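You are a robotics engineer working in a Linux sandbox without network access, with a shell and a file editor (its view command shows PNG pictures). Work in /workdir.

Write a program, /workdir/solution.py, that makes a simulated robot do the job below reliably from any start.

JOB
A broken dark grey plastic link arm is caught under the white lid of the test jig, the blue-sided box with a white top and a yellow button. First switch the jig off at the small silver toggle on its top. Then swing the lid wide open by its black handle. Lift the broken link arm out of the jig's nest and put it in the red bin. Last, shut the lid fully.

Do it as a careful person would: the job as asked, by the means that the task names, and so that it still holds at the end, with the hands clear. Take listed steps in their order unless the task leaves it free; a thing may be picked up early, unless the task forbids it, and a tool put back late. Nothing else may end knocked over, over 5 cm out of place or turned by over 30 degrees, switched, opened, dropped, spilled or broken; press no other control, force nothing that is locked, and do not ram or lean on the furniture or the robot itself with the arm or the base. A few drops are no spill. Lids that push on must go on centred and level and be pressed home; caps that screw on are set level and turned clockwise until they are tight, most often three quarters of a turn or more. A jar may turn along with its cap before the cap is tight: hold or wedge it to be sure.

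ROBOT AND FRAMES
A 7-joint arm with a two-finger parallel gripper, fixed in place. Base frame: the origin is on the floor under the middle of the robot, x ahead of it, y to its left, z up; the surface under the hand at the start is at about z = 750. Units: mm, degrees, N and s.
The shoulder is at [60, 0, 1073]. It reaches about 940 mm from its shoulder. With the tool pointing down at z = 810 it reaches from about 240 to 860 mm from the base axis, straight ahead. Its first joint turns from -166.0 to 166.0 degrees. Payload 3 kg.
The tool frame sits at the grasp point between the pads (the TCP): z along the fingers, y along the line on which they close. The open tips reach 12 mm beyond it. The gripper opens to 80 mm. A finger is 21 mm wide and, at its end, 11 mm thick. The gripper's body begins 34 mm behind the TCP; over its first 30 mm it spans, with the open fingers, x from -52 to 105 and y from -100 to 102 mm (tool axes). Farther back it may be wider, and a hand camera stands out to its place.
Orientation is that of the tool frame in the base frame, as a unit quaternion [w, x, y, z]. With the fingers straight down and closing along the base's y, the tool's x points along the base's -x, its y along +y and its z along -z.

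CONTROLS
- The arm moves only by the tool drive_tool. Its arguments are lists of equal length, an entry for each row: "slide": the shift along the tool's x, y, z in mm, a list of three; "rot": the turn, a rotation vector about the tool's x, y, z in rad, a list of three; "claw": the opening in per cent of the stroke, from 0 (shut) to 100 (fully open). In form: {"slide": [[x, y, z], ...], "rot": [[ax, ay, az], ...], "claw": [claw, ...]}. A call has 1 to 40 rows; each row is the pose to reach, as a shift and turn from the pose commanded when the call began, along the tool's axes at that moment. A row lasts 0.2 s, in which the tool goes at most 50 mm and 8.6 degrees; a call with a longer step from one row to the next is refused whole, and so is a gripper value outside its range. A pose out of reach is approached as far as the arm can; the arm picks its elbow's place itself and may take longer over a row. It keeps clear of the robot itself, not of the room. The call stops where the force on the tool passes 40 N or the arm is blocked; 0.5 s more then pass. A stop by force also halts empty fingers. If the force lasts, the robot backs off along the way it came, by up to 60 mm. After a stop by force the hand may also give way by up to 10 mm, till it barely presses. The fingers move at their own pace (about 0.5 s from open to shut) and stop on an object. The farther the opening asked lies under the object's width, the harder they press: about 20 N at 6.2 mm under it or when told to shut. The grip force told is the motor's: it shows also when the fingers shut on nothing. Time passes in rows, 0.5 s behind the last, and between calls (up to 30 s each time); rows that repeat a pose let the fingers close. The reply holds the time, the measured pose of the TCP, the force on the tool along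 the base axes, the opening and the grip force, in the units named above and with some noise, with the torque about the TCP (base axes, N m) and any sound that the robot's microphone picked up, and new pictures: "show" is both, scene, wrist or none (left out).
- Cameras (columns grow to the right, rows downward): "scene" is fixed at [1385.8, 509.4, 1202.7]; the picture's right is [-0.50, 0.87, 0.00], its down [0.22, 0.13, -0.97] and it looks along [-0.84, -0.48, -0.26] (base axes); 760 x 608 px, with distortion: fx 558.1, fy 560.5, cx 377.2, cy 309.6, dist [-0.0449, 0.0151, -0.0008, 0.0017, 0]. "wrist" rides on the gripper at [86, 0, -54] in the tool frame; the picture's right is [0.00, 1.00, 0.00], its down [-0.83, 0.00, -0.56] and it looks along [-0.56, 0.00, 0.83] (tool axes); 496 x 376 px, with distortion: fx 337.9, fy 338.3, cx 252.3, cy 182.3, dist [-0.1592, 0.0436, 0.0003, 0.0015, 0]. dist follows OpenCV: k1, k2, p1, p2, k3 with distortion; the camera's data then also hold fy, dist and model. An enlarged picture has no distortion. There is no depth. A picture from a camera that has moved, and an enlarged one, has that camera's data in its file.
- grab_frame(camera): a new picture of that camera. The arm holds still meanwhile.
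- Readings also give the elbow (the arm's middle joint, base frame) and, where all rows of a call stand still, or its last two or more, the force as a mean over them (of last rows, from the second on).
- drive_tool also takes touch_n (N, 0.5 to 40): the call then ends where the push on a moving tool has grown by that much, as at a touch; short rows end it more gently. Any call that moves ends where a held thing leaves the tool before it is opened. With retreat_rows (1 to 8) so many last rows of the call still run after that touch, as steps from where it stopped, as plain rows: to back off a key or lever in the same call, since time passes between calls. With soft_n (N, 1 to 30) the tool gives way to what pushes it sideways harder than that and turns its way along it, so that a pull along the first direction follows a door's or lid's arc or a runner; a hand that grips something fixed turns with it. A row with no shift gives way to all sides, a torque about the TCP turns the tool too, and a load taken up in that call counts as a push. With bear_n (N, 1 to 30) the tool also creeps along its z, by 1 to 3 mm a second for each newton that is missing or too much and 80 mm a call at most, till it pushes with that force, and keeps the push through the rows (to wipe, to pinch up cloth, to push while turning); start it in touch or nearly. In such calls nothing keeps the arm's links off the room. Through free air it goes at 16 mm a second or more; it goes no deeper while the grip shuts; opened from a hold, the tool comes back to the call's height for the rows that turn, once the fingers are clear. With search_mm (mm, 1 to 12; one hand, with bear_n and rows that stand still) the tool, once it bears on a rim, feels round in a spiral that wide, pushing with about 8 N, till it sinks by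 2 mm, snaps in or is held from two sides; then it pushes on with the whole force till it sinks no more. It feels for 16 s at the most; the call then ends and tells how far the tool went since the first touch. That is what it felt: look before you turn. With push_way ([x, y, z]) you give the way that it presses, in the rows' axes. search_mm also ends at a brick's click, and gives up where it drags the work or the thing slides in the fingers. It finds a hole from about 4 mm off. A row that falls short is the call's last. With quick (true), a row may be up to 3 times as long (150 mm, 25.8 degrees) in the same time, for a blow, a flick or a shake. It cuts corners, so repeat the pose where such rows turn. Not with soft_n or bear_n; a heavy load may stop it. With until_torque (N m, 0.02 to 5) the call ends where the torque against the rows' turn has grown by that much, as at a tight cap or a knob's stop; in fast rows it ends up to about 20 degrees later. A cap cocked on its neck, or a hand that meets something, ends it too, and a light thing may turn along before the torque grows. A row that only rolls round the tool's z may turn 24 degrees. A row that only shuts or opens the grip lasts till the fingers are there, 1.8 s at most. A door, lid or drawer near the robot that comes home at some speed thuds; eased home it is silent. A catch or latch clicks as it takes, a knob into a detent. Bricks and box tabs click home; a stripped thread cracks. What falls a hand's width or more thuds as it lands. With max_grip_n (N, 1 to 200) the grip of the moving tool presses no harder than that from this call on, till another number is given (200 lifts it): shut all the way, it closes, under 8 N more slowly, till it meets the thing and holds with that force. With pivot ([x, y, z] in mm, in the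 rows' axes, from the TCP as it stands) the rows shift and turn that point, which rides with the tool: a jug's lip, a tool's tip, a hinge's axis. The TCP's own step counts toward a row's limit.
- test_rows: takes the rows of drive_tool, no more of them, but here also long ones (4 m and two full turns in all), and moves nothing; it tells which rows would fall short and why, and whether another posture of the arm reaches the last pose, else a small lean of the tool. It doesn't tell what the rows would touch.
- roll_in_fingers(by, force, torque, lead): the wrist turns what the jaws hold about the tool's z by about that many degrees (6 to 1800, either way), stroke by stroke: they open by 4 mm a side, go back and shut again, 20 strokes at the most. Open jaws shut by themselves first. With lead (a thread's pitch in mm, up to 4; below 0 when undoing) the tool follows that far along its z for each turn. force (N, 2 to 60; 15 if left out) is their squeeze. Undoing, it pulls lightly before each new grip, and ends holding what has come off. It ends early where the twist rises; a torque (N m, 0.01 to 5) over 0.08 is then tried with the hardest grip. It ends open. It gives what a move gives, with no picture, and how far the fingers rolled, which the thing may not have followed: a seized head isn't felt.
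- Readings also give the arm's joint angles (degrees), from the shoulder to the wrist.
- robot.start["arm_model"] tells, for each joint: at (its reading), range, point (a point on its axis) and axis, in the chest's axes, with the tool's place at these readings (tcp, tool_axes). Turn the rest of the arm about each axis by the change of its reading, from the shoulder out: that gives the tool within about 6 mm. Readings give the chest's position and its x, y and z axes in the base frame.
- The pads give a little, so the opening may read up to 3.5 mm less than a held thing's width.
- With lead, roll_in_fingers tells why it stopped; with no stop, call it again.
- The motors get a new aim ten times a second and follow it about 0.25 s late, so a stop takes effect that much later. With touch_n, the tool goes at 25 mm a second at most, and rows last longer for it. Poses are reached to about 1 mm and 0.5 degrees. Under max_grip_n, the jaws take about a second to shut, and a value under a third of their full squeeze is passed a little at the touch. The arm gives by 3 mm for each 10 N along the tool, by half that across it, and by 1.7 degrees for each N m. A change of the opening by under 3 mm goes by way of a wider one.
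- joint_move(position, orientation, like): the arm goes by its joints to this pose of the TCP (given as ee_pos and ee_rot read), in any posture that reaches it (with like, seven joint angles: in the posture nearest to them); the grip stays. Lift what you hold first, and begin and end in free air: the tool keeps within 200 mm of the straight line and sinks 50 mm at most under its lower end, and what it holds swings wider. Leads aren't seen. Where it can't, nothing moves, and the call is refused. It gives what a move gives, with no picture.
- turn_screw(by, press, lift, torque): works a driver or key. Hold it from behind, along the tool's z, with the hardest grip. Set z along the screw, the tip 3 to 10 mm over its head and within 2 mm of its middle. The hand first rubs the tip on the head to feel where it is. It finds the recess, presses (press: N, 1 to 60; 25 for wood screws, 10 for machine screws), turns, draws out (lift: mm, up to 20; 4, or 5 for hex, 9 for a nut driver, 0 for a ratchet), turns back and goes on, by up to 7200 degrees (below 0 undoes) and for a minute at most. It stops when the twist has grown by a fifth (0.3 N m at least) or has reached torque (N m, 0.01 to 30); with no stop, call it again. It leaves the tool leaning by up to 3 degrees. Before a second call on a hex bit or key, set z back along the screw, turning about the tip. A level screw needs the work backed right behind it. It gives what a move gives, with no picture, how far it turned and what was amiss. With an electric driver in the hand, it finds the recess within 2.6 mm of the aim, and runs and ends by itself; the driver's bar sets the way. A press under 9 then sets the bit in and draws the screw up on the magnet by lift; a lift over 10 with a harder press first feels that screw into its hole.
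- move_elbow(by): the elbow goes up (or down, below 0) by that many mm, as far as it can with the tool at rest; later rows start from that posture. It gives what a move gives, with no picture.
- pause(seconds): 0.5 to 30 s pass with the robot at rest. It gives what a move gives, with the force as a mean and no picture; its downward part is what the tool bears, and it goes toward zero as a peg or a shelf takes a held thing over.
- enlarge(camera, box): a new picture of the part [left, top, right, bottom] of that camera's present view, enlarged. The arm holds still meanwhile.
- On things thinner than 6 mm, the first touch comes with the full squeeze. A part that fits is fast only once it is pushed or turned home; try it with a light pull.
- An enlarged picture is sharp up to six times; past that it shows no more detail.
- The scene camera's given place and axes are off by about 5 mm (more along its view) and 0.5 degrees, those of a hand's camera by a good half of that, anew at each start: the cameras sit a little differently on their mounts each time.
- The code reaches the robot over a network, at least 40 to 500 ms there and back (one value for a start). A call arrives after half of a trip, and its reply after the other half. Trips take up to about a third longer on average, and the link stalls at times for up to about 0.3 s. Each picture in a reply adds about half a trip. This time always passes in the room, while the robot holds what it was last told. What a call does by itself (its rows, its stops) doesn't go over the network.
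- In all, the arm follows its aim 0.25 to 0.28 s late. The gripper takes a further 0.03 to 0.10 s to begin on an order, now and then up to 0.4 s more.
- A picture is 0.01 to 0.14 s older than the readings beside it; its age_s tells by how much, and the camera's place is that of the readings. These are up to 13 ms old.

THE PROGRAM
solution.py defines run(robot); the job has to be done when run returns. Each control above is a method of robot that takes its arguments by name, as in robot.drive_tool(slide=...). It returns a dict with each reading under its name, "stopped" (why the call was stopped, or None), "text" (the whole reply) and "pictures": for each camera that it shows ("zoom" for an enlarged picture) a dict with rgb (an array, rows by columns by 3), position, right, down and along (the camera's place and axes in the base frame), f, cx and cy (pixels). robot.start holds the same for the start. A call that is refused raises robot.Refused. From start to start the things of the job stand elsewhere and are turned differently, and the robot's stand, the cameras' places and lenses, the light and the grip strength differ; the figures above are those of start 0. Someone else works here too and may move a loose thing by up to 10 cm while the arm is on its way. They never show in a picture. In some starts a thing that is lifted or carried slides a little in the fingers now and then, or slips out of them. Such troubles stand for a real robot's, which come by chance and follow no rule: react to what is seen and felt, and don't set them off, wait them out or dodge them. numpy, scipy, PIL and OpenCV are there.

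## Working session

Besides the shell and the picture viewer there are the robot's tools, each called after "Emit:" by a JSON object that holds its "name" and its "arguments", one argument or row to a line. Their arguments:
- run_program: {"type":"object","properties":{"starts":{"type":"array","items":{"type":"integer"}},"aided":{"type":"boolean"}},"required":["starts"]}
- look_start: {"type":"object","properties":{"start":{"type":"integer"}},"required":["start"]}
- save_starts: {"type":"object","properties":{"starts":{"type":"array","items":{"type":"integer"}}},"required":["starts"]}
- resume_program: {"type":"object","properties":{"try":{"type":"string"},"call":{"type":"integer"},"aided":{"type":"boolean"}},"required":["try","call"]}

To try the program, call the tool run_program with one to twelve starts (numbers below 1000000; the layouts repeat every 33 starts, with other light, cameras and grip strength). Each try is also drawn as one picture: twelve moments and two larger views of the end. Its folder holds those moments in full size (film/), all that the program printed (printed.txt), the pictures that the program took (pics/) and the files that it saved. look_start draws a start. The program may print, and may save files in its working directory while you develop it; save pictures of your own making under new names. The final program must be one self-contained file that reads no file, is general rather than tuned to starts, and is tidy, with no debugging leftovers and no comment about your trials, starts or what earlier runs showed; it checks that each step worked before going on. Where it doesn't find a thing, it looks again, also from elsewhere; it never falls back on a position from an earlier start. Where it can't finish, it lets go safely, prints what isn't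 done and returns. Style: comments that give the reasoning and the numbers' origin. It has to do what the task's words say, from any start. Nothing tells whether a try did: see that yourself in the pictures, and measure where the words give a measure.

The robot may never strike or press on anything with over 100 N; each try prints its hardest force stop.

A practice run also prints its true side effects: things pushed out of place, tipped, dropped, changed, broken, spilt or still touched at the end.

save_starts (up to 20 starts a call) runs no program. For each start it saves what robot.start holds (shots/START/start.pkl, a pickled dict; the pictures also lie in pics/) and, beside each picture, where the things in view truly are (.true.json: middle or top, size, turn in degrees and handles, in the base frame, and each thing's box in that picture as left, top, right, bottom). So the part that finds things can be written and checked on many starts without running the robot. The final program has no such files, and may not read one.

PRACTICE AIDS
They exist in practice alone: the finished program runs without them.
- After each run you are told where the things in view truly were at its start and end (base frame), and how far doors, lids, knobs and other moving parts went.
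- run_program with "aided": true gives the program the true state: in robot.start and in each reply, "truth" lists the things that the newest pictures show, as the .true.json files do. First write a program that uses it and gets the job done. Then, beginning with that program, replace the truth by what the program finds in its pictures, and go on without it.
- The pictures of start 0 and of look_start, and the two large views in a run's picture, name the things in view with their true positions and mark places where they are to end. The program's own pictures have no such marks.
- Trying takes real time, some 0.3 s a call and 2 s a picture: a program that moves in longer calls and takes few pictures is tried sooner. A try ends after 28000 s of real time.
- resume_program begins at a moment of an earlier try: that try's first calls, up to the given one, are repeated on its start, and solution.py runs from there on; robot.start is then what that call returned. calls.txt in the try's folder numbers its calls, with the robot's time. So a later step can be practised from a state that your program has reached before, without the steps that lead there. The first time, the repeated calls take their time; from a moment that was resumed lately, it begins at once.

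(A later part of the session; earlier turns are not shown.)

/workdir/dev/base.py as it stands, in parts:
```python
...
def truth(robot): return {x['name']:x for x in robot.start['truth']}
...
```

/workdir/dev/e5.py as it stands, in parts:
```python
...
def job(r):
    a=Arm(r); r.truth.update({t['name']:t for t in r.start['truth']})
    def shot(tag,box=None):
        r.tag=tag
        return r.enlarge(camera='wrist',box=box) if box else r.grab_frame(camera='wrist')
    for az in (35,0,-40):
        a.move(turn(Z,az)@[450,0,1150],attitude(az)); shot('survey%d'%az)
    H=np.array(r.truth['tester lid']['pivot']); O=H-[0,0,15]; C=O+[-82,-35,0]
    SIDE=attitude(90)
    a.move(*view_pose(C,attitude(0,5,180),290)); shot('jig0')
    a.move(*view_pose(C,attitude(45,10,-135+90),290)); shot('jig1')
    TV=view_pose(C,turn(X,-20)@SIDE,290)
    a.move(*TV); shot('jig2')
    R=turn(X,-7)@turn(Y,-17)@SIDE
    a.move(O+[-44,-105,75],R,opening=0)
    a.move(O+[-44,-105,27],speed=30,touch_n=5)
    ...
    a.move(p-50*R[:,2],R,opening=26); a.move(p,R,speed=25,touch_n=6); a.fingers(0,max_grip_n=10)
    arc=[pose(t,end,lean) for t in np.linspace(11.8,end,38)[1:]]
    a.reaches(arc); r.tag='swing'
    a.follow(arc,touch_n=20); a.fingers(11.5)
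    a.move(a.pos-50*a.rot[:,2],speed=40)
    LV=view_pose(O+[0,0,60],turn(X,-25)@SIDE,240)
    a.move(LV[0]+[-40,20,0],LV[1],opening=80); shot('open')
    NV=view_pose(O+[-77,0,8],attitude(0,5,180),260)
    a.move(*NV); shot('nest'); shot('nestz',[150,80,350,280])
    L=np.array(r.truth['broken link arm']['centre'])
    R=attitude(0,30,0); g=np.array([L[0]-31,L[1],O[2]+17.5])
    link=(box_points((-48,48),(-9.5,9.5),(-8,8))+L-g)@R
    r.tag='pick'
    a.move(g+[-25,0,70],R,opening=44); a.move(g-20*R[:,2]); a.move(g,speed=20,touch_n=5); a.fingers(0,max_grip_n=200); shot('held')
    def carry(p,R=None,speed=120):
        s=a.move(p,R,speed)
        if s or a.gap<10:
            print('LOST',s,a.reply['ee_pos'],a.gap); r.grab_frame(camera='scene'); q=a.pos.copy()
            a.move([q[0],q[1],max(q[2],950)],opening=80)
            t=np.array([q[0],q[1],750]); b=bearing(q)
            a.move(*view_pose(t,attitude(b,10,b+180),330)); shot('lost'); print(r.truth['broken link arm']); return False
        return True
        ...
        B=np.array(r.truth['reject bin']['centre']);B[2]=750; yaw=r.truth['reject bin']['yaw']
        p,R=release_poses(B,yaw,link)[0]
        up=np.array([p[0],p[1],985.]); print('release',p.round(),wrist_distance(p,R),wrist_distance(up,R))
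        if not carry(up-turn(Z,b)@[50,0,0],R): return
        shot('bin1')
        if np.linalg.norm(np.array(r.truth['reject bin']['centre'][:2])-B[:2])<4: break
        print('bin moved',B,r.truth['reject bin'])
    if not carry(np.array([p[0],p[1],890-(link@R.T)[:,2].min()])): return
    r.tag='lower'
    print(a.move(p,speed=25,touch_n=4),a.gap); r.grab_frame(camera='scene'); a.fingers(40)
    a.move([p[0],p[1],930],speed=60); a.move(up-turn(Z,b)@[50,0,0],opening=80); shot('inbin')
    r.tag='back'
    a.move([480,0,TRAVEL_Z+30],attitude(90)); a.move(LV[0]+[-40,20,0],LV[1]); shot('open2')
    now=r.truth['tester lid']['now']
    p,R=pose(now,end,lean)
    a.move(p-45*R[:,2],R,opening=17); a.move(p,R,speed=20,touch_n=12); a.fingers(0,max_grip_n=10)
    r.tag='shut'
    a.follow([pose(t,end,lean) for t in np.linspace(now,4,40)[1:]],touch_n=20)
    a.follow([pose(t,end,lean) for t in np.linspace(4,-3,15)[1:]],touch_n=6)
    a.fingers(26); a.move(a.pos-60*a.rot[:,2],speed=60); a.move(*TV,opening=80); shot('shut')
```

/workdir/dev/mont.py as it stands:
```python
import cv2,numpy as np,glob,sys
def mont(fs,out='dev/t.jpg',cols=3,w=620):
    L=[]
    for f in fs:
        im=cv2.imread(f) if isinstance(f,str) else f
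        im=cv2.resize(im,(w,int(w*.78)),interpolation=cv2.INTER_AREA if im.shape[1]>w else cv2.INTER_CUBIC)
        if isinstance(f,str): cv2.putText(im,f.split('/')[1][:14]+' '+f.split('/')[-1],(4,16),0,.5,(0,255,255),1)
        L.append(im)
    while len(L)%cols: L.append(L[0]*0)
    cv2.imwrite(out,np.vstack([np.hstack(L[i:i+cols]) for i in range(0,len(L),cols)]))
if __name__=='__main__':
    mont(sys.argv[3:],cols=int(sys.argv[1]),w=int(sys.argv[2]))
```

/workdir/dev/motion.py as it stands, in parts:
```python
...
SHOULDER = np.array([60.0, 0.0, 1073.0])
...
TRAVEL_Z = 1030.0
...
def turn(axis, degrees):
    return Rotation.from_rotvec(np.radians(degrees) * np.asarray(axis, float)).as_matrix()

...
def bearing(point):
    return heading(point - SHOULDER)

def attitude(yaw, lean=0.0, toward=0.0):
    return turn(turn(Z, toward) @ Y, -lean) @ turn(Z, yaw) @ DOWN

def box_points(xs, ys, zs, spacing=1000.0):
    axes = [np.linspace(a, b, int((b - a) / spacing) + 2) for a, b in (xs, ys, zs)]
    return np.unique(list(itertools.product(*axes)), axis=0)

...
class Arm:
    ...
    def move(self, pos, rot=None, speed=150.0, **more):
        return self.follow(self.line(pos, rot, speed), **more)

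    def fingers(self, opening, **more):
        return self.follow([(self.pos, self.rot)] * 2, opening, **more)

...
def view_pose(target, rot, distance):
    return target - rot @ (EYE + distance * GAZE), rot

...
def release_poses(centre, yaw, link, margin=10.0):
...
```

```bash
cd /workdir; cut -c1-200 runs/007_start2/calls_log.txt | sed 's/: the force on the tool ch.*//'; tail -14 runs/007_start0/calls_log.txt | cut -c1-200; python3 dev/mont.py 4 490 $(ls runs/007_start2/pics/*zoom.png runs/007_start2/pics/*wrist.png| sort | tail -n +2) $(ls runs/007_start0/pics/*wrist.png | tail -2)
```

```text
3.7  15  [368.6, 258.1, 1149.3] F [0.9, -0.3, 0.1] gap 79.8 0.0 j [4, -33, 30, 135, 16, 76, -10]  
  picture 0 survey35 wrist [('switch', 22.0, '', ''), ('er lid', 11.8, '', ''), ('nk arm', [643.0, -470.0, 793.0], 0.0, 0), ('ct bin', [895.0, 321.0, 812.0], -106.0, 0)]
6.5 survey35 10  [449.6, 1.0, 1149.2] F [0.5, 0.0, -0.3] gap 79.8 0.0 j [-15, -32, 13, 137, 7, 74, -6]  
  picture 1 survey0 wrist [('switch', 22.0, '', ''), ('er lid', 11.8, '', ''), ('nk arm', [643.0, -470.0, 793.0], 0.0, 0), ('ct bin', [895.0, 321.0, 812.0], -106.0, 0)]
9.6 survey0 11  [346.1, -289.5, 1150.4] F [0.2, 0.8, 0.8] gap 79.8 0.1 j [-37, -28, -7, 135, -3, 73, -2]  
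  picture 2 survey-40 wrist [('switch', 22.0, '', ''), ('er lid', 11.8, '', ''), ('nk arm', [643.0, -470.0, 793.0], 0.0, 0), ('ct bin', [895.0, 321.0, 812.0], -106.0, 0)]
13.0 survey-40 13  [577.4, -511.0, 977.0] F [-0.6, -0.2, 0.0] gap 79.8 0.0 j [-39, 40, -7, 72, 1, 71, -45]  
  picture 3 jig0 wrist [('switch', 22.0, '', ''), ('er lid', 11.8, '', ''), ('nk arm', [643.0, -470.0, 793.0], 0.0, 0), ('ct bin', [895.0, 321.0, 812.0], -106.0, 0)]
16.2 jig0 12  [561.1, -541.0, 967.7] F [0.3, 0.0, 0.4] gap 79.8 0.1 j [-48, 34, 1, 88, -1, 48, -92]  
  picture 4 jig1 wrist [('switch', 22.0, '', ''), ('er lid', 11.8, '', ''), ('nk arm', [643.0, -470.0, 793.0], 0.0, 0), ('ct bin', [895.0, 321.0, 812.0], -106.0, 0)]
19.5 jig1 12  [638.5, -518.8, 985.7] F [1.0, 0.5, -0.1] gap 79.8 0.1 j [-40, 40, 2, 76, -20, 53, -118]  
  picture 5 jig2 wrist [('switch', 22.0, '', ''), ('er lid', 11.8, '', ''), ('nk arm', [643.0, -470.0, 793.0], 0.0, 0), ('ct bin', [895.0, 321.0, 812.0], -106.0, 0)]
21.3 jig2 5  [676.3, -580.3, 856.4] F [-0.4, 0.1, 0.4] gap 0.0 20.2 j [-51, 67, 14, 51, -6, 47, -135]  
24.1 jig2 9 {'touch_n': 5} [676.7, -580.2, 811.4] F [-0.3, 0.0, -0.6] gap 0.0 20.9 j [-51, 72, 13, 47, -6, 45, -136]  
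26.4 jig2 8 {'touch_n': 15} [650.0, -579.6, 814.9] F [0.4, -0.2, 0.5] gap 0.0 19.6 j [-54, 65, 14, 60, -6, 39, -136]  
29.2 jig2 12 {'touch_n': 6} [642.3, -580.8, 814.4] F [3.2, 0.2, -0.2] gap 0.0 20.1 j [-55, 64, 14, 63, -6, 38, -137] stopped in row 11
30.1 jig2 1  [649.6, -580.8, 817.3] F [0.0, 0.1, 1.1] gap 0.0 20.2 j [-54, 65, 14, 60, -6, 39, -136]  
31.3 jig2 3  [647.2, -580.3, 896.9] F [-0.8, -0.8, -1.0] gap 0.0 20.4 j [-55, 56, 15, 64, -6, 44, -136]  
32.9 jig2 5  [636.1, -518.5, 986.3] F [-0.1, -0.4, 0.0] gap 79.7 0.2 j [-41, 40, 2, 77, -21, 52, -118]  
  picture 6 off wrist [('switch', -22.0, '', ''), ('er lid', 11.8, '', ''), ('nk arm', [643.0, -470.0, 793.0], 0.0, 0), ('ct bin', [895.0, 321.0, 812.0], -106.0, 0)]
34.5 off 4  [621.6, -448.0, 905.2] F [0.1, -1.3, 0.3] gap 25.7 0.0 j [-35, 36, -1, 96, -29, 40, -105]  
37.6 off 11 {'touch_n': 6} [619.8, -467.5, 857.7] F [-0.2, -0.5, 0.0] gap 25.7 0.0 j [-36, 42, -2, 93, -30, 36, -105]  
39.9 off 2 {'max_grip_n': 10} [619.7, -468.2, 857.4] F [-0.4, -1.0, 0.8] gap 7.6 24.5 j [-36, 42, -2, 93, -30, 36, -105]  
  test every row is in reach
48.0 swing 37 {'touch_n': 20} [765.0, -466.8, 908.4] F [0.6, -2.1, 3.8] gap 8.1 9.8 j [-23, 71, -9, 37, -35, 65, -105]  
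49.5 swing 2  [764.5, -466.4, 906.8] F [0.1, -0.6, -0.5] gap 11.2 0.1 j [-23, 71, -8, 37, -35, 65, -106]  
51.6 swing 7  [769.9, -435.2, 944.3] F [0.1, 0.9, 0.0] gap 11.2 0.2 j [-20, 63, -8, 46, -36, 66, -103]  
53.2 swing 5  [678.8, -437.7, 994.8] F [-0.3, 0.4, 0.1] gap 79.7 0.0 j [-30, 35, -2, 83, -26, 51, -107]  
  picture 7 open wrist [('switch', -22.0, '', ''), ('er lid', 96.2, '', ''), ('nk arm', [643.0, -470.0, 793.0], 0.0, 0), ('ct bin', [895.0, 321.0, 812.0], -106.0, 0)]
58.8 open 24  [596.0, -474.2, 957.9] F [-0.7, -0.2, -0.5] gap 79.7 0.0 j [-34, 39, -9, 78, 2, 67, -42]  
  picture 8 nest wrist [('switch', -22.0, '', ''), ('er lid', 96.2, '', ''), ('nk arm', [643.0, -470.0, 793.0], 0.0, 0), ('ct bin', [895.0, 321.0, 812.0], -106.0, 0)]
  picture 9 nestz zoom [('switch', -22.0, '', ''), ('er lid', 96.2, '', ''), ('nk arm', [643.0, -470.0, 793.0], 0.0, 0), ('ct bin', [895.0, 321.0, 812.0], -106.0, 0)]
61.3 pick 7  [585.8, -467.9, 871.7] F [0.3, 0.8, -0.2] gap 49.8 0.0 j [-55, 36, 14, 105, 36, 22, -77]  
62.3 pick 2  [600.8, -468.2, 819.9] F [-0.4, 0.0, 0.1] gap 43.8 0.0 j [-54, 44, 15, 101, 36, 18, -79]  
64.0 pick 5 {'touch_n': 5} [611.2, -469.0, 801.8] F [0.7, -0.2, 0.8] gap 43.8 0.1 j [-53, 47, 14, 98, 36, 18, -78]  
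65.2 pick 2 {'max_grip_n': 200} [611.1, -469.0, 801.8] F [0.3, 0.3, 0.0] gap 18.0 31.2 j [-53, 47, 14, 98, 36, 18, -78]  
  picture 10 held wrist [('switch', -22.0, '', ''), ('er lid', 96.2, '', ''), ('nk arm', [643.0, -469.0, 793.0], 0.0, 0), ('ct bin', [895.0, 321.0, 812.0], -106.0, 0)]
67.4 carry 7  [600.9, -469.8, 851.8] F [0.1, 0.2, -0.4] gap 18.0 31.0 j [-54, 40, 14, 102, 35, 21, -76]  
69.6 carry 8  [418.8, -473.9, 875.3] F [1.0, -0.5, -0.5] gap 18.0 30.7 j [-56, 22, 2, 123, 24, 28, -74]  
75.6 carry 27  [399.0, 149.3, 876.0] F [0.1, 0.8, -0.4] gap 18.0 30.6 j [-21, -11, 54, 166, 33, 12, -19]  
  picture 11 mid wrist [('switch', -22.0, '', ''), ('er lid', 96.2, '', ''), ('nk arm', [425.0, 159.0, 857.0], 20.0, 20), ('ct bin', [895.0, 321.0, 812.0], -106.0, 0)]
79.8 mid 17  [729.3, 255.9, 1049.4] F [-0.3, 0.0, -0.2] gap 18.0 31.1 j [-16, 34, 48, 88, -29, 60, 16]  
  picture 12 bin0 wrist [('switch', -22.0, '', ''), ('er lid', 96.2, '', ''), ('nk arm', [754.0, 266.0, 1031.0], 21.0, 20), ('ct bin', [895.0, 321.0, 812.0], -106.0, 0)]
88.9 bin0 40  [806.5, 304.2, 984.3] F [-0.4, 0.1, -0.3] gap 18.0 30.9 j [-15, 61, 62, 71, -62, 59, -158]  
  picture 13 bin1 wrist [('switch', -22.0, '', ''), ('er lid', 96.2, '', ''), ('nk arm', [794.0, 297.0, 954.0], -152.0, 50), ('ct bin', [895.0, 321.0, 812.0], -106.0, 0)]
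90.3 bin1 3  [851.6, 323.8, 963.2] F [-0.6, 0.0, 0.7] gap 18.0 31.6 j [-2, 71, 59, 47, -61, 63, -167]  
95.6 lower 20 {'touch_n': 4} [852.7, 322.3, 864.3] F [-0.2, 0.1, -0.2] gap 18.0 30.4 j [0, 78, 54, 47, -62, 55, -166]  
  picture 14 lower scene [('switch', -22.0, '', ''), ('er lid', 96.2, '', ''), ('nk arm', [840.0, 315.0, 835.0], -152.0, 50), ('ct bin', [895.0, 321.0, 812.0], -106.0, 0)]
97.0 lower 2  [852.8, 322.2, 864.4] F [-0.1, 1.1, -0.4] gap 40.4 0.1 j [0, 78, 54, 47, -62, 55, -166]  
99.0 lower 6  [852.1, 321.7, 929.3] F [-0.4, -0.3, -0.4] gap 40.4 0.1 j [-2, 74, 59, 48, -63, 61, -166]  
100.2 lower 3  [805.0, 303.7, 984.5] F [0.4, -0.6, -0.3] gap 80.0 0.1 j [-15, 61, 62, 72, -62, 58, -158]  
  picture 15 inbin wrist [('switch', -22.0, '', ''), ('er lid', 96.2, '', ''), ('nk arm', [885.0, 279.0, 762.0], 161.0, 0), ('ct bin', [895.0, 321.0, 812.0], -106.0, 0)]
106.6 back 28  [480.3, -0.4, 1059.3] F [0.1, 0.0, -0.3] gap 80.0 0.0 j [-118, 40, 124, 141, -35, 68, -62]  
110.6 back 17  [678.8, -438.8, 998.6] F [-0.3, 1.1, -0.1] gap 80.0 0.0 j [-67, 48, 53, 80, -65, 68, -92]  
  picture 16 open2 wrist [('switch', -22.0, '', ''), ('er lid', 96.2, '', ''), ('nk arm', [885.0, 279.0, 762.0], 161.0, 0), ('ct bin', [895.0, 321.0, 812.0], -106.0, 0)]
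113.1 open2 4  [766.8, -438.6, 945.1] F [0.0, 0.5, 0.0] gap 17.1 0.1 j [-40, 68, 38, 44, -78, 78, -97]  
116.1 open2 12 {'touch_n': 12} [763.5, -460.6, 918.6] F [-0.5, 0.1, 3.7] gap 17.2 0.4 j [-38, 73, 36, 38, -78, 76, -99] stopped in row 12
118.0 open2 2 {'max_grip_n': 10} [762.6, -459.1, 914.2] F [-1.4, 2.3, 0.4] gap 7.7 16.3 j [-39, 72, 36, 40, -78, 76, -98]  
126.8 shut 39 {'touch_n': 20} [612.8, -464.7, 842.7] F [-4.5, 10.1, 1.2] gap 7.8 15.7 j [-73, 54, 45, 90, -70, 53, -88]  
129.8 shut 14 {'touch_n': 6} [610.7, -465.0, 836.9] F [-0.5, 0.6, 0.6] gap 7.7 15.5 j [-73, 54, 44, 91, -70, 52, -88] stopped in row 12
131.8 shut 2  [610.7, -464.9, 836.9] F [0.9, 0.7, -0.2] gap 25.9 0.0 j [-73, 54, 44, 91, -70, 52, -88]  
133.7 shut 6  [610.7, -444.9, 893.6] F [0.4, 0.2, -0.2] gap 25.9 0.1 j [-75, 47, 48, 95, -65, 54, -89]  
135.3 shut 5  [638.9, -514.2, 985.9] F [0.6, 0.3, -0.4] gap 80.2 0.0 j [-71, 51, 49, 74, -58, 66, -103]  
  picture 17 shut wrist [('switch', -22.0, '', ''), ('er lid', -0.0, '', ''), ('nk arm', [885.0, 279.0, 762.0], 161.0, 0), ('ct bin', [895.0, 321.0, 812.0], -106.0, 0)]
64.1 pick 7  [536.4, -520.5, 872.8] F [0.7, -0.2, -0.5] gap 44.8 0.0 j [-72, 38, 24, 105, 24, 23, -75]  
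65.1 pick 2  [551.1, -520.7, 820.7] F [0.6, 0.0, 0.1] gap 43.5 0.0 j [-69, 46, 24, 101, 23, 19, -75]  
66.8 pick 5 {'touch_n': 5} [561.1, -520.2, 802.5] F [-0.5, 1.0, -0.5] gap 43.5 0.1 j [-68, 49, 23, 98, 22, 18, -75]  
68.1 pick 2 {'max_grip_n': 200} [561.0, -520.2, 802.5] F [0.1, 0.5, 0.2] gap 18.4 20.1 j [-68, 49, 23, 98, 22, 18, -75]  
  picture 10 held wrist [('switch', -22.0, '', ''), ('er lid', 99.8, '', ''), ('nk arm', [593.0, -520.0, 793.0], 0.0, 0), ('ct bin', [821.0, 334.0, 812.0], 172.0, 0)]
70.3 carry 7  [551.5, -519.7, 852.4] F [-0.3, -0.5, -0.1] gap 18.4 20.0 j [-69, 42, 24, 102, 23, 22, -74]  
72.6 carry 8  [368.5, -525.4, 874.6] F [0.3, -0.1, -0.5] gap 18.4 19.9 j [-75, 25, 14, 120, 15, 31, -75]  
79.0 carry 29  [399.8, 149.2, 875.2] F [-0.6, 0.0, 0.3] gap 18.4 20.3 j [-38, -17, 74, 164, 51, 17, -31]  
  picture 11 mid wrist [('switch', -22.0, '', ''), ('er lid', 99.8, '', ''), ('nk arm', [425.0, 159.0, 856.0], 20.0, 20), ('ct bin', [821.0, 334.0, 812.0], 172.0, 0)]
81.7 mid 14  [551.4, 215.7, 976.5] F [2.7, 1.8, -2.7] gap 0.3 15.6 j [-70, -19, 94, 134, 30, 38, -19] stopped in row 10: the held thing left the tool; the commanded pose is now the measured one 
  picture 12 mid scene [('switch', -22.0, '', ''), ('er lid', 99.8, '', ''), ('nk arm', [461.0, 177.0, 759.0], 92.0, 90), ('ct bin', [821.0, 334.0, 812.0], 172.0, 0)]
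83.3 mid 1  [548.8, 214.9, 976.7] F [0.3, -0.1, -0.5] gap 79.4 0.2 j [-70, -19, 94, 134, 30, 38, -18]  
84.9 mid 5  [494.0, 191.0, 982.6] F [-0.9, 0.2, 0.0] gap 79.4 0.1 j [-67, -19, 88, 130, 21, 63, -16]  
  picture 13 lost wrist [('switch', -22.0, '', ''), ('er lid', 99.8, '', ''), ('nk arm', [461.0, 177.0, 759.0], 92.0, 90), ('ct bin', [821.0, 334.0, 812.0], 172.0, 0)]
```

View /workdir/dev/t.jpg

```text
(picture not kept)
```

```bash
cd /workdir; python3 - <<'E'
s=open('dev/e5.py').read()
s=s.replace("""    for az in (35,0,-40):
        a.move(turn(Z,az)@[450,0,1150],attitude(az)); shot('survey%d'%az)
""","""    def elbow(): a.reply=r.move_elbow(by=150)
    for az in (25,0,-40):
        a.move(turn(Z,az)@[480,0,1150],attitude(az,5,az)); shot('survey%d'%az)
        if az==25:
            B=np.array(r.truth['reject bin']['centre']);B[2]=750; b=bearing(B)
            a.move(*view_pose(B+[0,0,60],attitude(b,10,b),390)); shot('bin0')
    elbow()
""")
i=s.index("    L=np.array(r.truth['broken link arm']['centre'])"); j=s.index("    r.tag='lower'")
s=s[:i]+'''    def carry(p,R=None,speed=150):
        s=a.move(p,R,speed)
        if s or a.gap<10:
            print('LOST',s,a.reply['ee_pos'],a.reply['clock']-t0); q=a.pos.copy()
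            a.move([q[0],q[1],max(q[2],970)],opening=80); r.grab_frame(camera='scene')
            t=np.array(r.truth['broken link arm']['centre']); b=bearing(t)
            a.move(*view_pose((t+[q[0],q[1],750])/2,attitude(b,10,b+180),380)); shot('lost');
            a.move(*view_pose(t,attitude(b,25,b+180),280)); shot('lost2'); print(r.truth['broken link arm']); return False
        return True
    for attempt in range(3):
        T=r.truth['broken link arm']; L=np.array(T['centre']); ly=(T['yaw']-bearing(L)+60)%180-60+bearing(L)
        R=attitude(ly,30 if attempt==0 else 15,ly); g=L-turn(Z,ly)@[31,0,0]; g[2]=T['foot_top_z'][0]+17.5
        link=(box_points((-48,48),(-9.5,9.5),(-8,8))@turn(Z,ly).T+L-g)@R
        r.tag='pick'
        a.move(g+[0,0,90]-20*R[:,2],R,opening=44); a.move(g-20*R[:,2]); a.move(g,speed=20,touch_n=5); a.fingers(0,max_grip_n=200)
        r.tag='carry'; t0=a.reply['clock']
        if not carry(g+[0,0,50],speed=50): continue
        shot('held')
        b=bearing(B)
        if attempt==0 and not carry(O+[-270,0,100],attitude(20,0,0)): continue
        if not carry(SHOULDER*[1,1,0]+turn(Z,b)@[400,0,900],attitude(b+155,0,0)): continue
        shot('mid')
        for k in range(3):
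            p,R=release_poses(B,r.truth['reject bin']['yaw'],link)[0]
            up=np.array([p[0],p[1],985.])
            ok=carry(up,R)
            if not ok: break
            shot('bin1')
            if np.linalg.norm(np.array(r.truth['reject bin']['centre'][:2])-B[:2])<4: break
            print('bin moved',B,r.truth['reject bin']); B=np.array(r.truth['reject bin']['centre']);B[2]=750
        if ok and carry(np.array([p[0],p[1],890-(link@R.T)[:,2].min()])): break
'''+s[j:]
s=s.replace("r.grab_frame(camera='scene'); a.fingers(40)","a.fingers(40)").replace("a.move(up-turn(Z,b)@[50,0,0],opening=80)","a.move(up,opening=80)")
s=s.replace("a.move([480,0,TRAVEL_Z+30],attitude(90)); a.move(LV[0]+[-40,20,0],LV[1]);","a.move([560,0,TRAVEL_Z+30],attitude(120)); elbow(); a.move(LV[0]+[-40,20,0],LV[1]); elbow();")
s=s.replace("a.move(*TV,opening=80); shot('shut')","a.move(*view_pose(C,attitude(0,0,180),290),opening=80); shot('shut')")
s=s.replace("shot('nest'); shot('nestz',[150,80,350,280])","shot('nest')")
open('dev/e5.py','w').write(s)
E
cat dev/motion.py dev/log.py dev/e5.py > solution.py
```

```text
(no output)
```

Emit:
{"name": "run_program", "arguments": {
  "starts": [0,3,4,5,8,12],
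  "aided": true
}}

```text
start 0: the program ran to its end; ended at 140 s after 65 calls; force stops 0; side effects: none; picture: runs/008_start0/film.png
truly, at the start (base frame, mm): pad tester switch middle [593.0, -628.0, 799.0], turned to 22.0 degrees (shut -22.0, open 22.0); tester lid middle [610.0, -525.0, 814.0], turned to 11.8 degrees (shut 0.0, open 105.0); broken link arm middle [593.0, -520.0, 793.0], turned 0.0 degrees; reject bin middle [821.0, 334.0, 812.0], turned 172.0 degrees
truly, at the end (base frame, mm): pad tester switch middle [582.0, -628.0, 799.0], turned to -22.0 degrees (shut -22.0, open 22.0); tester lid middle [608.0, -525.0, 801.0], turned to -0.0 degrees (shut 0.0, open 105.0); reject bin middle [821.0, 334.0, 813.0], turned 172.0 degrees; test button middle [530.0, -628.0, 794.0], slid to -0.0 (shut 0.0, open 4.0); wide cable end middle [607.0, -734.0, 754.0], turned 141.0 degrees; small cable end middle [644.0, -750.0, 753.0], turned 131.0 degrees; wide cable end middle [675.0, -737.0, 754.0], turned 125.0 degrees; empty pulp tray middle [565.0, -280.0, 801.0], turned -88.0 degrees; loose lead end middle [654.0, -786.0, 754.0]; speed dial middle [828.0, -535.0, 825.0], turned to 0.0 degrees (shut -120.0, open 120.0); small cable end middle [707.0, -755.0, 753.0], turned 115.0 degrees; wide cable end middle [740.0, -721.0, 754.0], turned 111.0 degrees; direction switch middle [833.0, -592.0, 824.0], turned to 22.0 degrees (shut -22.0, open 22.0); loose lead end middle [674.0, -794.0, 754.0]; stop button middle [825.0, -478.0, 819.0], slid to -0.0 (shut 0.0, open 4.0); emergency stop knob middle [845.0, -658.0, 840.0], slid to 0.0 (shut 0.0, open 8.0)
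truly, parts that move: pad tester switch turns from -22 (shut) to 22 (open) degrees: 22 at the start, -22 to 22 on the way, -22 at the end; tester lid turns from 0 (shut) to 105 (open) degrees: 11.8 at the start, -0 to 100.6 on the way, -0 at the end; swivel collar turns from -90 (shut) to 90 (open) degrees: -0 at the start, -0 to -0 on the way, -0 at the end; check scale tare button slides from 0 (shut) to 2 (open) mm: -0 at the start, -0 to -0 on the way, -0 at the end; test button slides from 0 (shut) to 4 (open) mm: -0 at the start, -0 to -0 on the way, -0 at the end; speed dial turns from -120 (shut) to 120 (open) degrees: 0 at the start, 0 to 0 on the way, 0 at the end; direction switch turns from -22 (shut) to 22 (open) degrees: 22 at the start, 22 to 22 on the way, 22 at the end; stop button slides from 0 (shut) to 4 (open) mm: -0 at the start, -0 to -0 on the way, -0 at the end
end 101 37 715.2592882078186
None 18.2

start 3: the program ran to its end; ended at 137 s after 65 calls; force stops 0; side effects: none; picture: runs/008_start3/film.png
truly, at the start (base frame, mm): pad tester switch middle [594.0, -578.0, 799.0], turned to 22.0 degrees (shut -22.0, open 22.0); tester lid middle [610.0, -475.0, 814.0], turned to 11.8 degrees (shut 0.0, open 105.0); broken link arm middle [593.0, -470.0, 793.0], turned 0.0 degrees; reject bin middle [790.0, 353.0, 812.0], turned -2.0 degrees; empty pulp tray middle [565.0, -230.0, 801.0], turned -88.0 degrees
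truly, at the end (base frame, mm): pad tester switch middle [582.0, -578.0, 799.0], turned to -22.0 degrees (shut -22.0, open 22.0); tester lid middle [609.0, -475.0, 812.0], turned to 9.7 degrees (shut 0.0, open 105.0); broken link arm middle [786.0, 341.0, 762.0], turned 172.0 degrees; reject bin middle [790.0, 353.0, 813.0], turned -2.0 degrees; test button middle [530.0, -578.0, 794.0], slid to -0.0 (shut 0.0, open 4.0); wide cable end middle [607.0, -684.0, 754.0], turned 141.0 degrees; small cable end middle [644.0, -700.0, 753.0], turned 131.0 degrees; wide cable end middle [675.0, -687.0, 754.0], turned 125.0 degrees; empty pulp tray middle [565.0, -230.0, 801.0], turned -88.0 degrees; loose lead end middle [655.0, -736.0, 754.0]; speed dial middle [828.0, -485.0, 825.0], turned to 0.0 degrees (shut -120.0, open 120.0); small cable end middle [707.0, -705.0, 753.0], turned 115.0 degrees; wide cable end middle [740.0, -671.0, 754.0], turned 111.0 degrees; direction switch middle [834.0, -542.0, 824.0], turned to 22.0 degrees (shut -22.0, open 22.0); loose lead end middle [674.0, -743.0, 754.0]; stop button middle [825.0, -428.0, 819.0], slid to -0.0 (shut 0.0, open 4.0)
truly, parts that move: pad tester switch turns from -22 (shut) to 22 (open) degrees: 22 at the start, -22 to 22 on the way, -22 at the end; tester lid turns from 0 (shut) to 105 (open) degrees: 11.8 at the start, 7.3 to 102.2 on the way, 9.7 at the end; swivel collar turns from -90 (shut) to 90 (open) degrees: -0 at the start, -0 to -0 on the way, -0 at the end; check scale tare button slides from 0 (shut) to 2 (open) mm: -0 at the start, -0 to -0 on the way, -0 at the end; test button slides from 0 (shut) to 4 (open) mm: -0 at the start, -0 to -0 on the way, -0 at the end; speed dial turns from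 -120 (shut) to 120 (open) degrees: 0 at the start, 0 to 0 on the way, 0 at the end; direction switch turns from -22 (shut) to 22 (open) degrees: 22 at the start, 22 to 22 on the way, 22 at the end; stop button slides from 0 (shut) to 4 (open) mm: -0 at the start, -0 to -0 on the way, -0 at the end
end 103 30 712.1899074279318
None 18.0

start 4: the program ran to its end; ended at 129 s after 65 calls; force stops 0; side effects: none; picture: runs/008_start4/film.png
truly, at the start (base frame, mm): pad tester switch middle [594.0, -528.0, 799.0], turned to 22.0 degrees (shut -22.0, open 22.0); tester lid middle [610.0, -425.0, 814.0], turned to 11.8 degrees (shut 0.0, open 105.0); broken link arm middle [593.0, -420.0, 793.0], turned 0.0 degrees; reject bin middle [818.0, 370.0, 812.0], turned 89.0 degrees; empty pulp tray middle [565.0, -180.0, 801.0], turned -88.0 degrees
truly, at the end (base frame, mm): pad tester switch middle [582.0, -528.0, 799.0], turned to -22.0 degrees (shut -22.0, open 22.0); tester lid middle [608.0, -425.0, 801.0], turned to -0.0 degrees (shut 0.0, open 105.0); broken link arm middle [776.0, 380.0, 762.0], turned -120.0 degrees; reject bin middle [818.0, 370.0, 812.0], turned 89.0 degrees; test button middle [530.0, -528.0, 794.0], slid to -0.0 (shut 0.0, open 4.0); wide cable end middle [607.0, -634.0, 754.0], turned 141.0 degrees; small cable end middle [644.0, -650.0, 753.0], turned 131.0 degrees; wide cable end middle [675.0, -637.0, 754.0], turned 125.0 degrees; empty pulp tray middle [565.0, -180.0, 801.0], turned -88.0 degrees; loose lead end middle [654.0, -686.0, 754.0]; speed dial middle [828.0, -435.0, 825.0], turned to 0.0 degrees (shut -120.0, open 120.0); small cable end middle [707.0, -655.0, 753.0], turned 115.0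 degrees; wide cable end middle [740.0, -621.0, 754.0], turned 111.0 degrees; direction switch middle [834.0, -492.0, 824.0], turned to 22.0 degrees (shut -22.0, open 22.0); loose lead end middle [674.0, -694.0, 754.0]; stop button middle [825.0, -378.0, 819.0], slid to -0.0 (shut 0.0, open 4.0)
truly, parts that move: pad tester switch turns from -22 (shut) to 22 (open) degrees: 22 at the start, -22 to 22 on the way, -22 at the end; tester lid turns from 0 (shut) to 105 (open) degrees: 11.8 at the start, -0 to 102.6 on the way, -0 at the end; check scale tare button slides from 0 (shut) to 2 (open) mm: -0 at the start, -0 to -0 on the way, -0 at the end; swivel collar turns from -90 (shut) to 90 (open) degrees: -0 at the start, -0 to -0 on the way, -0 at the end; test button slides from 0 (shut) to 4 (open) mm: -0 at the start, -0 to -0 on the way, -0 at the end; speed dial turns from -120 (shut) to 120 (open) degrees: 0 at the start, 0 to 0 on the way, 0 at the end; direction switch turns from -22 (shut) to 22 (open) degrees: 22 at the start, 22 to 22 on the way, 22 at the end; stop button slides from 0 (shut) to 4 (open) mm: -0 at the start, -0 to -0 on the way, -0 at the end
end 103 25 699.6455354357921
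None 17.9

start 5: the program ran to its end; ended at 131 s after 65 calls; force stops 0; side effects: none; picture: runs/008_start5/film.png
truly, at the start (base frame, mm): pad tester switch middle [594.0, -578.0, 799.0], turned to 22.0 degrees (shut -22.0, open 22.0); tester lid middle [610.0, -475.0, 814.0], turned to 11.8 degrees (shut 0.0, open 105.0); broken link arm middle [593.0, -470.0, 793.0], turned 0.0 degrees; reject bin middle [833.0, 349.0, 812.0], turned 70.0 degrees; check scale tare button middle [499.0, -30.0, 769.0], slid to -0.0 (shut 0.0, open 2.0); lot card block middle [545.0, 198.0, 756.0], turned 0.0 degrees; check scale middle [585.0, 25.0, 759.0], turned -90.0 degrees; rubber stamp middle [650.0, 180.0, 789.0], turned -90.0 degrees
truly, at the end (base frame, mm): pad tester switch middle [582.0, -578.0, 799.0], turned to -22.0 degrees (shut -22.0, open 22.0); tester lid middle [608.0, -475.0, 801.0], turned to -0.0 degrees (shut 0.0, open 105.0); broken link arm middle [858.0, 349.0, 763.0], turned -133.0 degrees; reject bin middle [833.0, 349.0, 813.0], turned 70.0 degrees; test button middle [530.0, -578.0, 794.0], slid to -0.0 (shut 0.0, open 4.0); wide cable end middle [607.0, -684.0, 754.0], turned 141.0 degrees; small cable end middle [644.0, -700.0, 753.0], turned 131.0 degrees; wide cable end middle [675.0, -687.0, 754.0], turned 125.0 degrees; empty pulp tray middle [565.0, -230.0, 801.0], turned -88.0 degrees; loose lead end middle [655.0, -736.0, 754.0]; speed dial middle [828.0, -485.0, 825.0], turned to 0.0 degrees (shut -120.0, open 120.0); small cable end middle [707.0, -705.0, 753.0], turned 115.0 degrees; wide cable end middle [740.0, -671.0, 754.0], turned 111.0 degrees; direction switch middle [834.0, -542.0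, 824.0], turned to 22.0 degrees (shut -22.0, open 22.0); loose lead end middle [674.0, -743.0, 754.0]; stop button middle [825.0, -428.0, 819.0], slid to -0.0 (shut 0.0, open 4.0)
truly, parts that move: pad tester switch turns from -22 (shut) to 22 (open) degrees: 22 at the start, -22 to 22 on the way, -22 at the end; tester lid turns from 0 (shut) to 105 (open) degrees: 11.8 at the start, -0 to 102.9 on the way, -0 at the end; check scale tare button slides from 0 (shut) to 2 (open) mm: -0 at the start, -0 to -0 on the way, -0 at the end; swivel collar turns from -90 (shut) to 90 (open) degrees: -0 at the start, -0 to -0 on the way, -0 at the end; test button slides from 0 (shut) to 4 (open) mm: -0 at the start, -0 to -0 on the way, -0 at the end; speed dial turns from -120 (shut) to 120 (open) degrees: 0 at the start, 0 to 0 on the way, 0 at the end; direction switch turns from -22 (shut) to 22 (open) degrees: 22 at the start, 22 to 22 on the way, 22 at the end; stop button slides from 0 (shut) to 4 (open) mm: -0 at the start, -0 to -0 on the way, -0 at the end
end 103 30 712.1899074279318
None 17.7

start 8: the program ran to its end; ended at 155 s after 65 calls; force stops 0; side effects: none; picture: runs/008_start8/film.png
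truly, at the start (base frame, mm): pad tester switch middle [594.0, -628.0, 799.0], turned to 22.0 degrees (shut -22.0, open 22.0); tester lid middle [610.0, -525.0, 814.0], turned to 11.8 degrees (shut 0.0, open 105.0); broken link arm middle [593.0, -520.0, 793.0], turned 0.0 degrees; reject bin middle [811.0, 317.0, 813.0], turned 162.0 degrees; empty pulp tray middle [565.0, -280.0, 801.0], turned -88.0 degrees; check scale tare button middle [499.0, -80.0, 769.0], slid to -0.0 (shut 0.0, open 2.0); check scale middle [585.0, -25.0, 759.0], turned -90.0 degrees; swivel collar middle [845.0, -102.0, 894.0], turned to -0.0 degrees (shut -90.0, open 90.0); short usb lead middle [704.0, -261.0, 752.0]; link arm middle [745.0, -100.0, 758.0], turned -78.0 degrees; wide usb plug middle [768.0, -195.0, 754.0], turned -90.0 degrees
truly, at the end (base frame, mm): pad tester switch middle [582.0, -628.0, 799.0], turned to -22.0 degrees (shut -22.0, open 22.0); tester lid middle [608.0, -525.0, 801.0], turned to -0.0 degrees (shut 0.0, open 105.0); broken link arm middle [831.0, 342.0, 762.0], turned 178.0 degrees; reject bin middle [811.0, 317.0, 813.0], turned 162.0 degrees; test button middle [530.0, -628.0, 794.0], slid to -0.0 (shut 0.0, open 4.0); wide cable end middle [607.0, -734.0, 754.0], turned 141.0 degrees; small cable end middle [644.0, -750.0, 753.0], turned 131.0 degrees; wide cable end middle [675.0, -737.0, 754.0], turned 125.0 degrees; empty pulp tray middle [565.0, -280.0, 801.0], turned -88.0 degrees; loose lead end middle [655.0, -786.0, 754.0]; speed dial middle [828.0, -535.0, 825.0], turned to 0.0 degrees (shut -120.0, open 120.0); small cable end middle [707.0, -755.0, 753.0], turned 115.0 degrees; wide cable end middle [740.0, -721.0, 754.0],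 turned 111.0 degrees; direction switch middle [834.0, -592.0, 824.0], turned to 22.0 degrees (shut -22.0, open 22.0); loose lead end middle [674.0, -793.0, 754.0]; stop button middle [825.0, -478.0, 819.0], slid to -0.0 (shut 0.0, open 4.0)
truly, parts that move: pad tester switch turns from -22 (shut) to 22 (open) degrees: 22 at the start, -22 to 22 on the way, -22 at the end; tester lid turns from 0 (shut) to 105 (open) degrees: 11.8 at the start, -0 to 99.8 on the way, -0 at the end; check scale tare button slides from 0 (shut) to 2 (open) mm: -0 at the start, -0 to -0 on the way, -0 at the end; swivel collar turns from -90 (shut) to 90 (open) degrees: -0 at the start, -0 to -0 on the way, -0 at the end; test button slides from 0 (shut) to 4 (open) mm: -0 at the start, -0 to -0 on the way, -0 at the end; speed dial turns from -120 (shut) to 120 (open) degrees: 0 at the start, 0 to 0 on the way, 0 at the end; direction switch turns from -22 (shut) to 22 (open) degrees: 22 at the start, 22 to 22 on the way, 22 at the end; stop button slides from 0 (shut) to 4 (open) mm: -0 at the start, -0 to -0 on the way, -0 at the end
end 101 37 715.2592882078186
None 18.1

start 12: the program ran to its end; ended at 155 s after 78 calls; force stops 0; side effects: none; picture: runs/008_start12/film.png
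truly, at the start (base frame, mm): pad tester switch middle [594.0, -478.0, 799.0], turned to 22.0 degrees (shut -22.0, open 22.0); tester lid middle [610.0, -375.0, 814.0], turned to 11.8 degrees (shut 0.0, open 105.0); broken link arm middle [593.0, -370.0, 793.0], turned 0.0 degrees; reject bin middle [845.0, 412.0, 812.0], turned -84.0 degrees; test button middle [530.0, -478.0, 794.0], slid to -0.0 (shut 0.0, open 4.0); empty pulp tray middle [565.0, -130.0, 801.0], turned -88.0 degrees
truly, at the end (base frame, mm): pad tester switch middle [582.0, -478.0, 799.0], turned to -22.0 degrees (shut -22.0, open 22.0); tester lid middle [608.0, -375.0, 801.0], turned to -0.0 degrees (shut 0.0, open 105.0); broken link arm middle [830.0, 395.0, 762.0], turned -179.0 degrees; reject bin middle [845.0, 412.0, 812.0], turned -84.0 degrees; test button middle [530.0, -478.0, 794.0], slid to -0.0 (shut 0.0, open 4.0); wide cable end middle [607.0, -584.0, 754.0], turned 141.0 degrees; small cable end middle [644.0, -600.0, 753.0], turned 131.0 degrees; empty pulp tray middle [565.0, -130.0, 801.0], turned -88.0 degrees; wide cable end middle [675.0, -587.0, 754.0], turned 125.0 degrees; loose lead end middle [655.0, -636.0, 754.0]; speed dial middle [828.0, -385.0, 825.0], turned to 0.0 degrees (shut -120.0, open 120.0); small cable end middle [707.0, -605.0, 753.0], turned 115.0 degrees; direction switch middle [834.0, -442.0, 824.0], turned to 22.0 degrees (shut -22.0, open 22.0); wide cable end middle [740.0, -571.0, 754.0], turned 111.0 degrees; stop button middle [825.0, -328.0, 819.0], slid to -0.0 (shut 0.0, open 4.0); loose lead end middle [674.0, -643.0, 754.0]
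truly, parts that move: pad tester switch turns from -22 (shut) to 22 (open) degrees: 22 at the start, -22 to 22 on the way, -22 at the end; tester lid turns from 0 (shut) to 105 (open) degrees: 11.8 at the start, -0 to 102 on the way, -0 at the end; test button slides from 0 (shut) to 4 (open) mm: -0 at the start, -0 to -0 on the way, -0 at the end; check scale tare button slides from 0 (shut) to 2 (open) mm: -0 at the start, -0 to -0 on the way, -0 at the end; swivel collar turns from -90 (shut) to 90 (open) degrees: -0 at the start, -0 to -0 on the way, -0 at the end; speed dial turns from -120 (shut) to 120 (open) degrees: 0 at the start, 0 to 0 on the way, 0 at the end; direction switch turns from -22 (shut) to 22 (open) degrees: 22 at the start, 22 to 22 on the way, 22 at the end; stop button slides from 0 (shut) to 4 (open) mm: -0 at the start, -0 to -0 on the way, -0 at the end
end 103 25 680.1905468555757
LOST stopped in row 14: the held thing left the tool; the commanded pose is now the measured one [404.2, -192.5, 890.6] 8.200000000000003
{'name': 'broken link arm', 'centre': [402.0, -278.0, 758.0], 'size': [96.0, 19.0, 16.0], 'yaw': 41.0, 'tilt': 0, 'foot_top_z': [750.0, 766.0]}
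None 18.3
```

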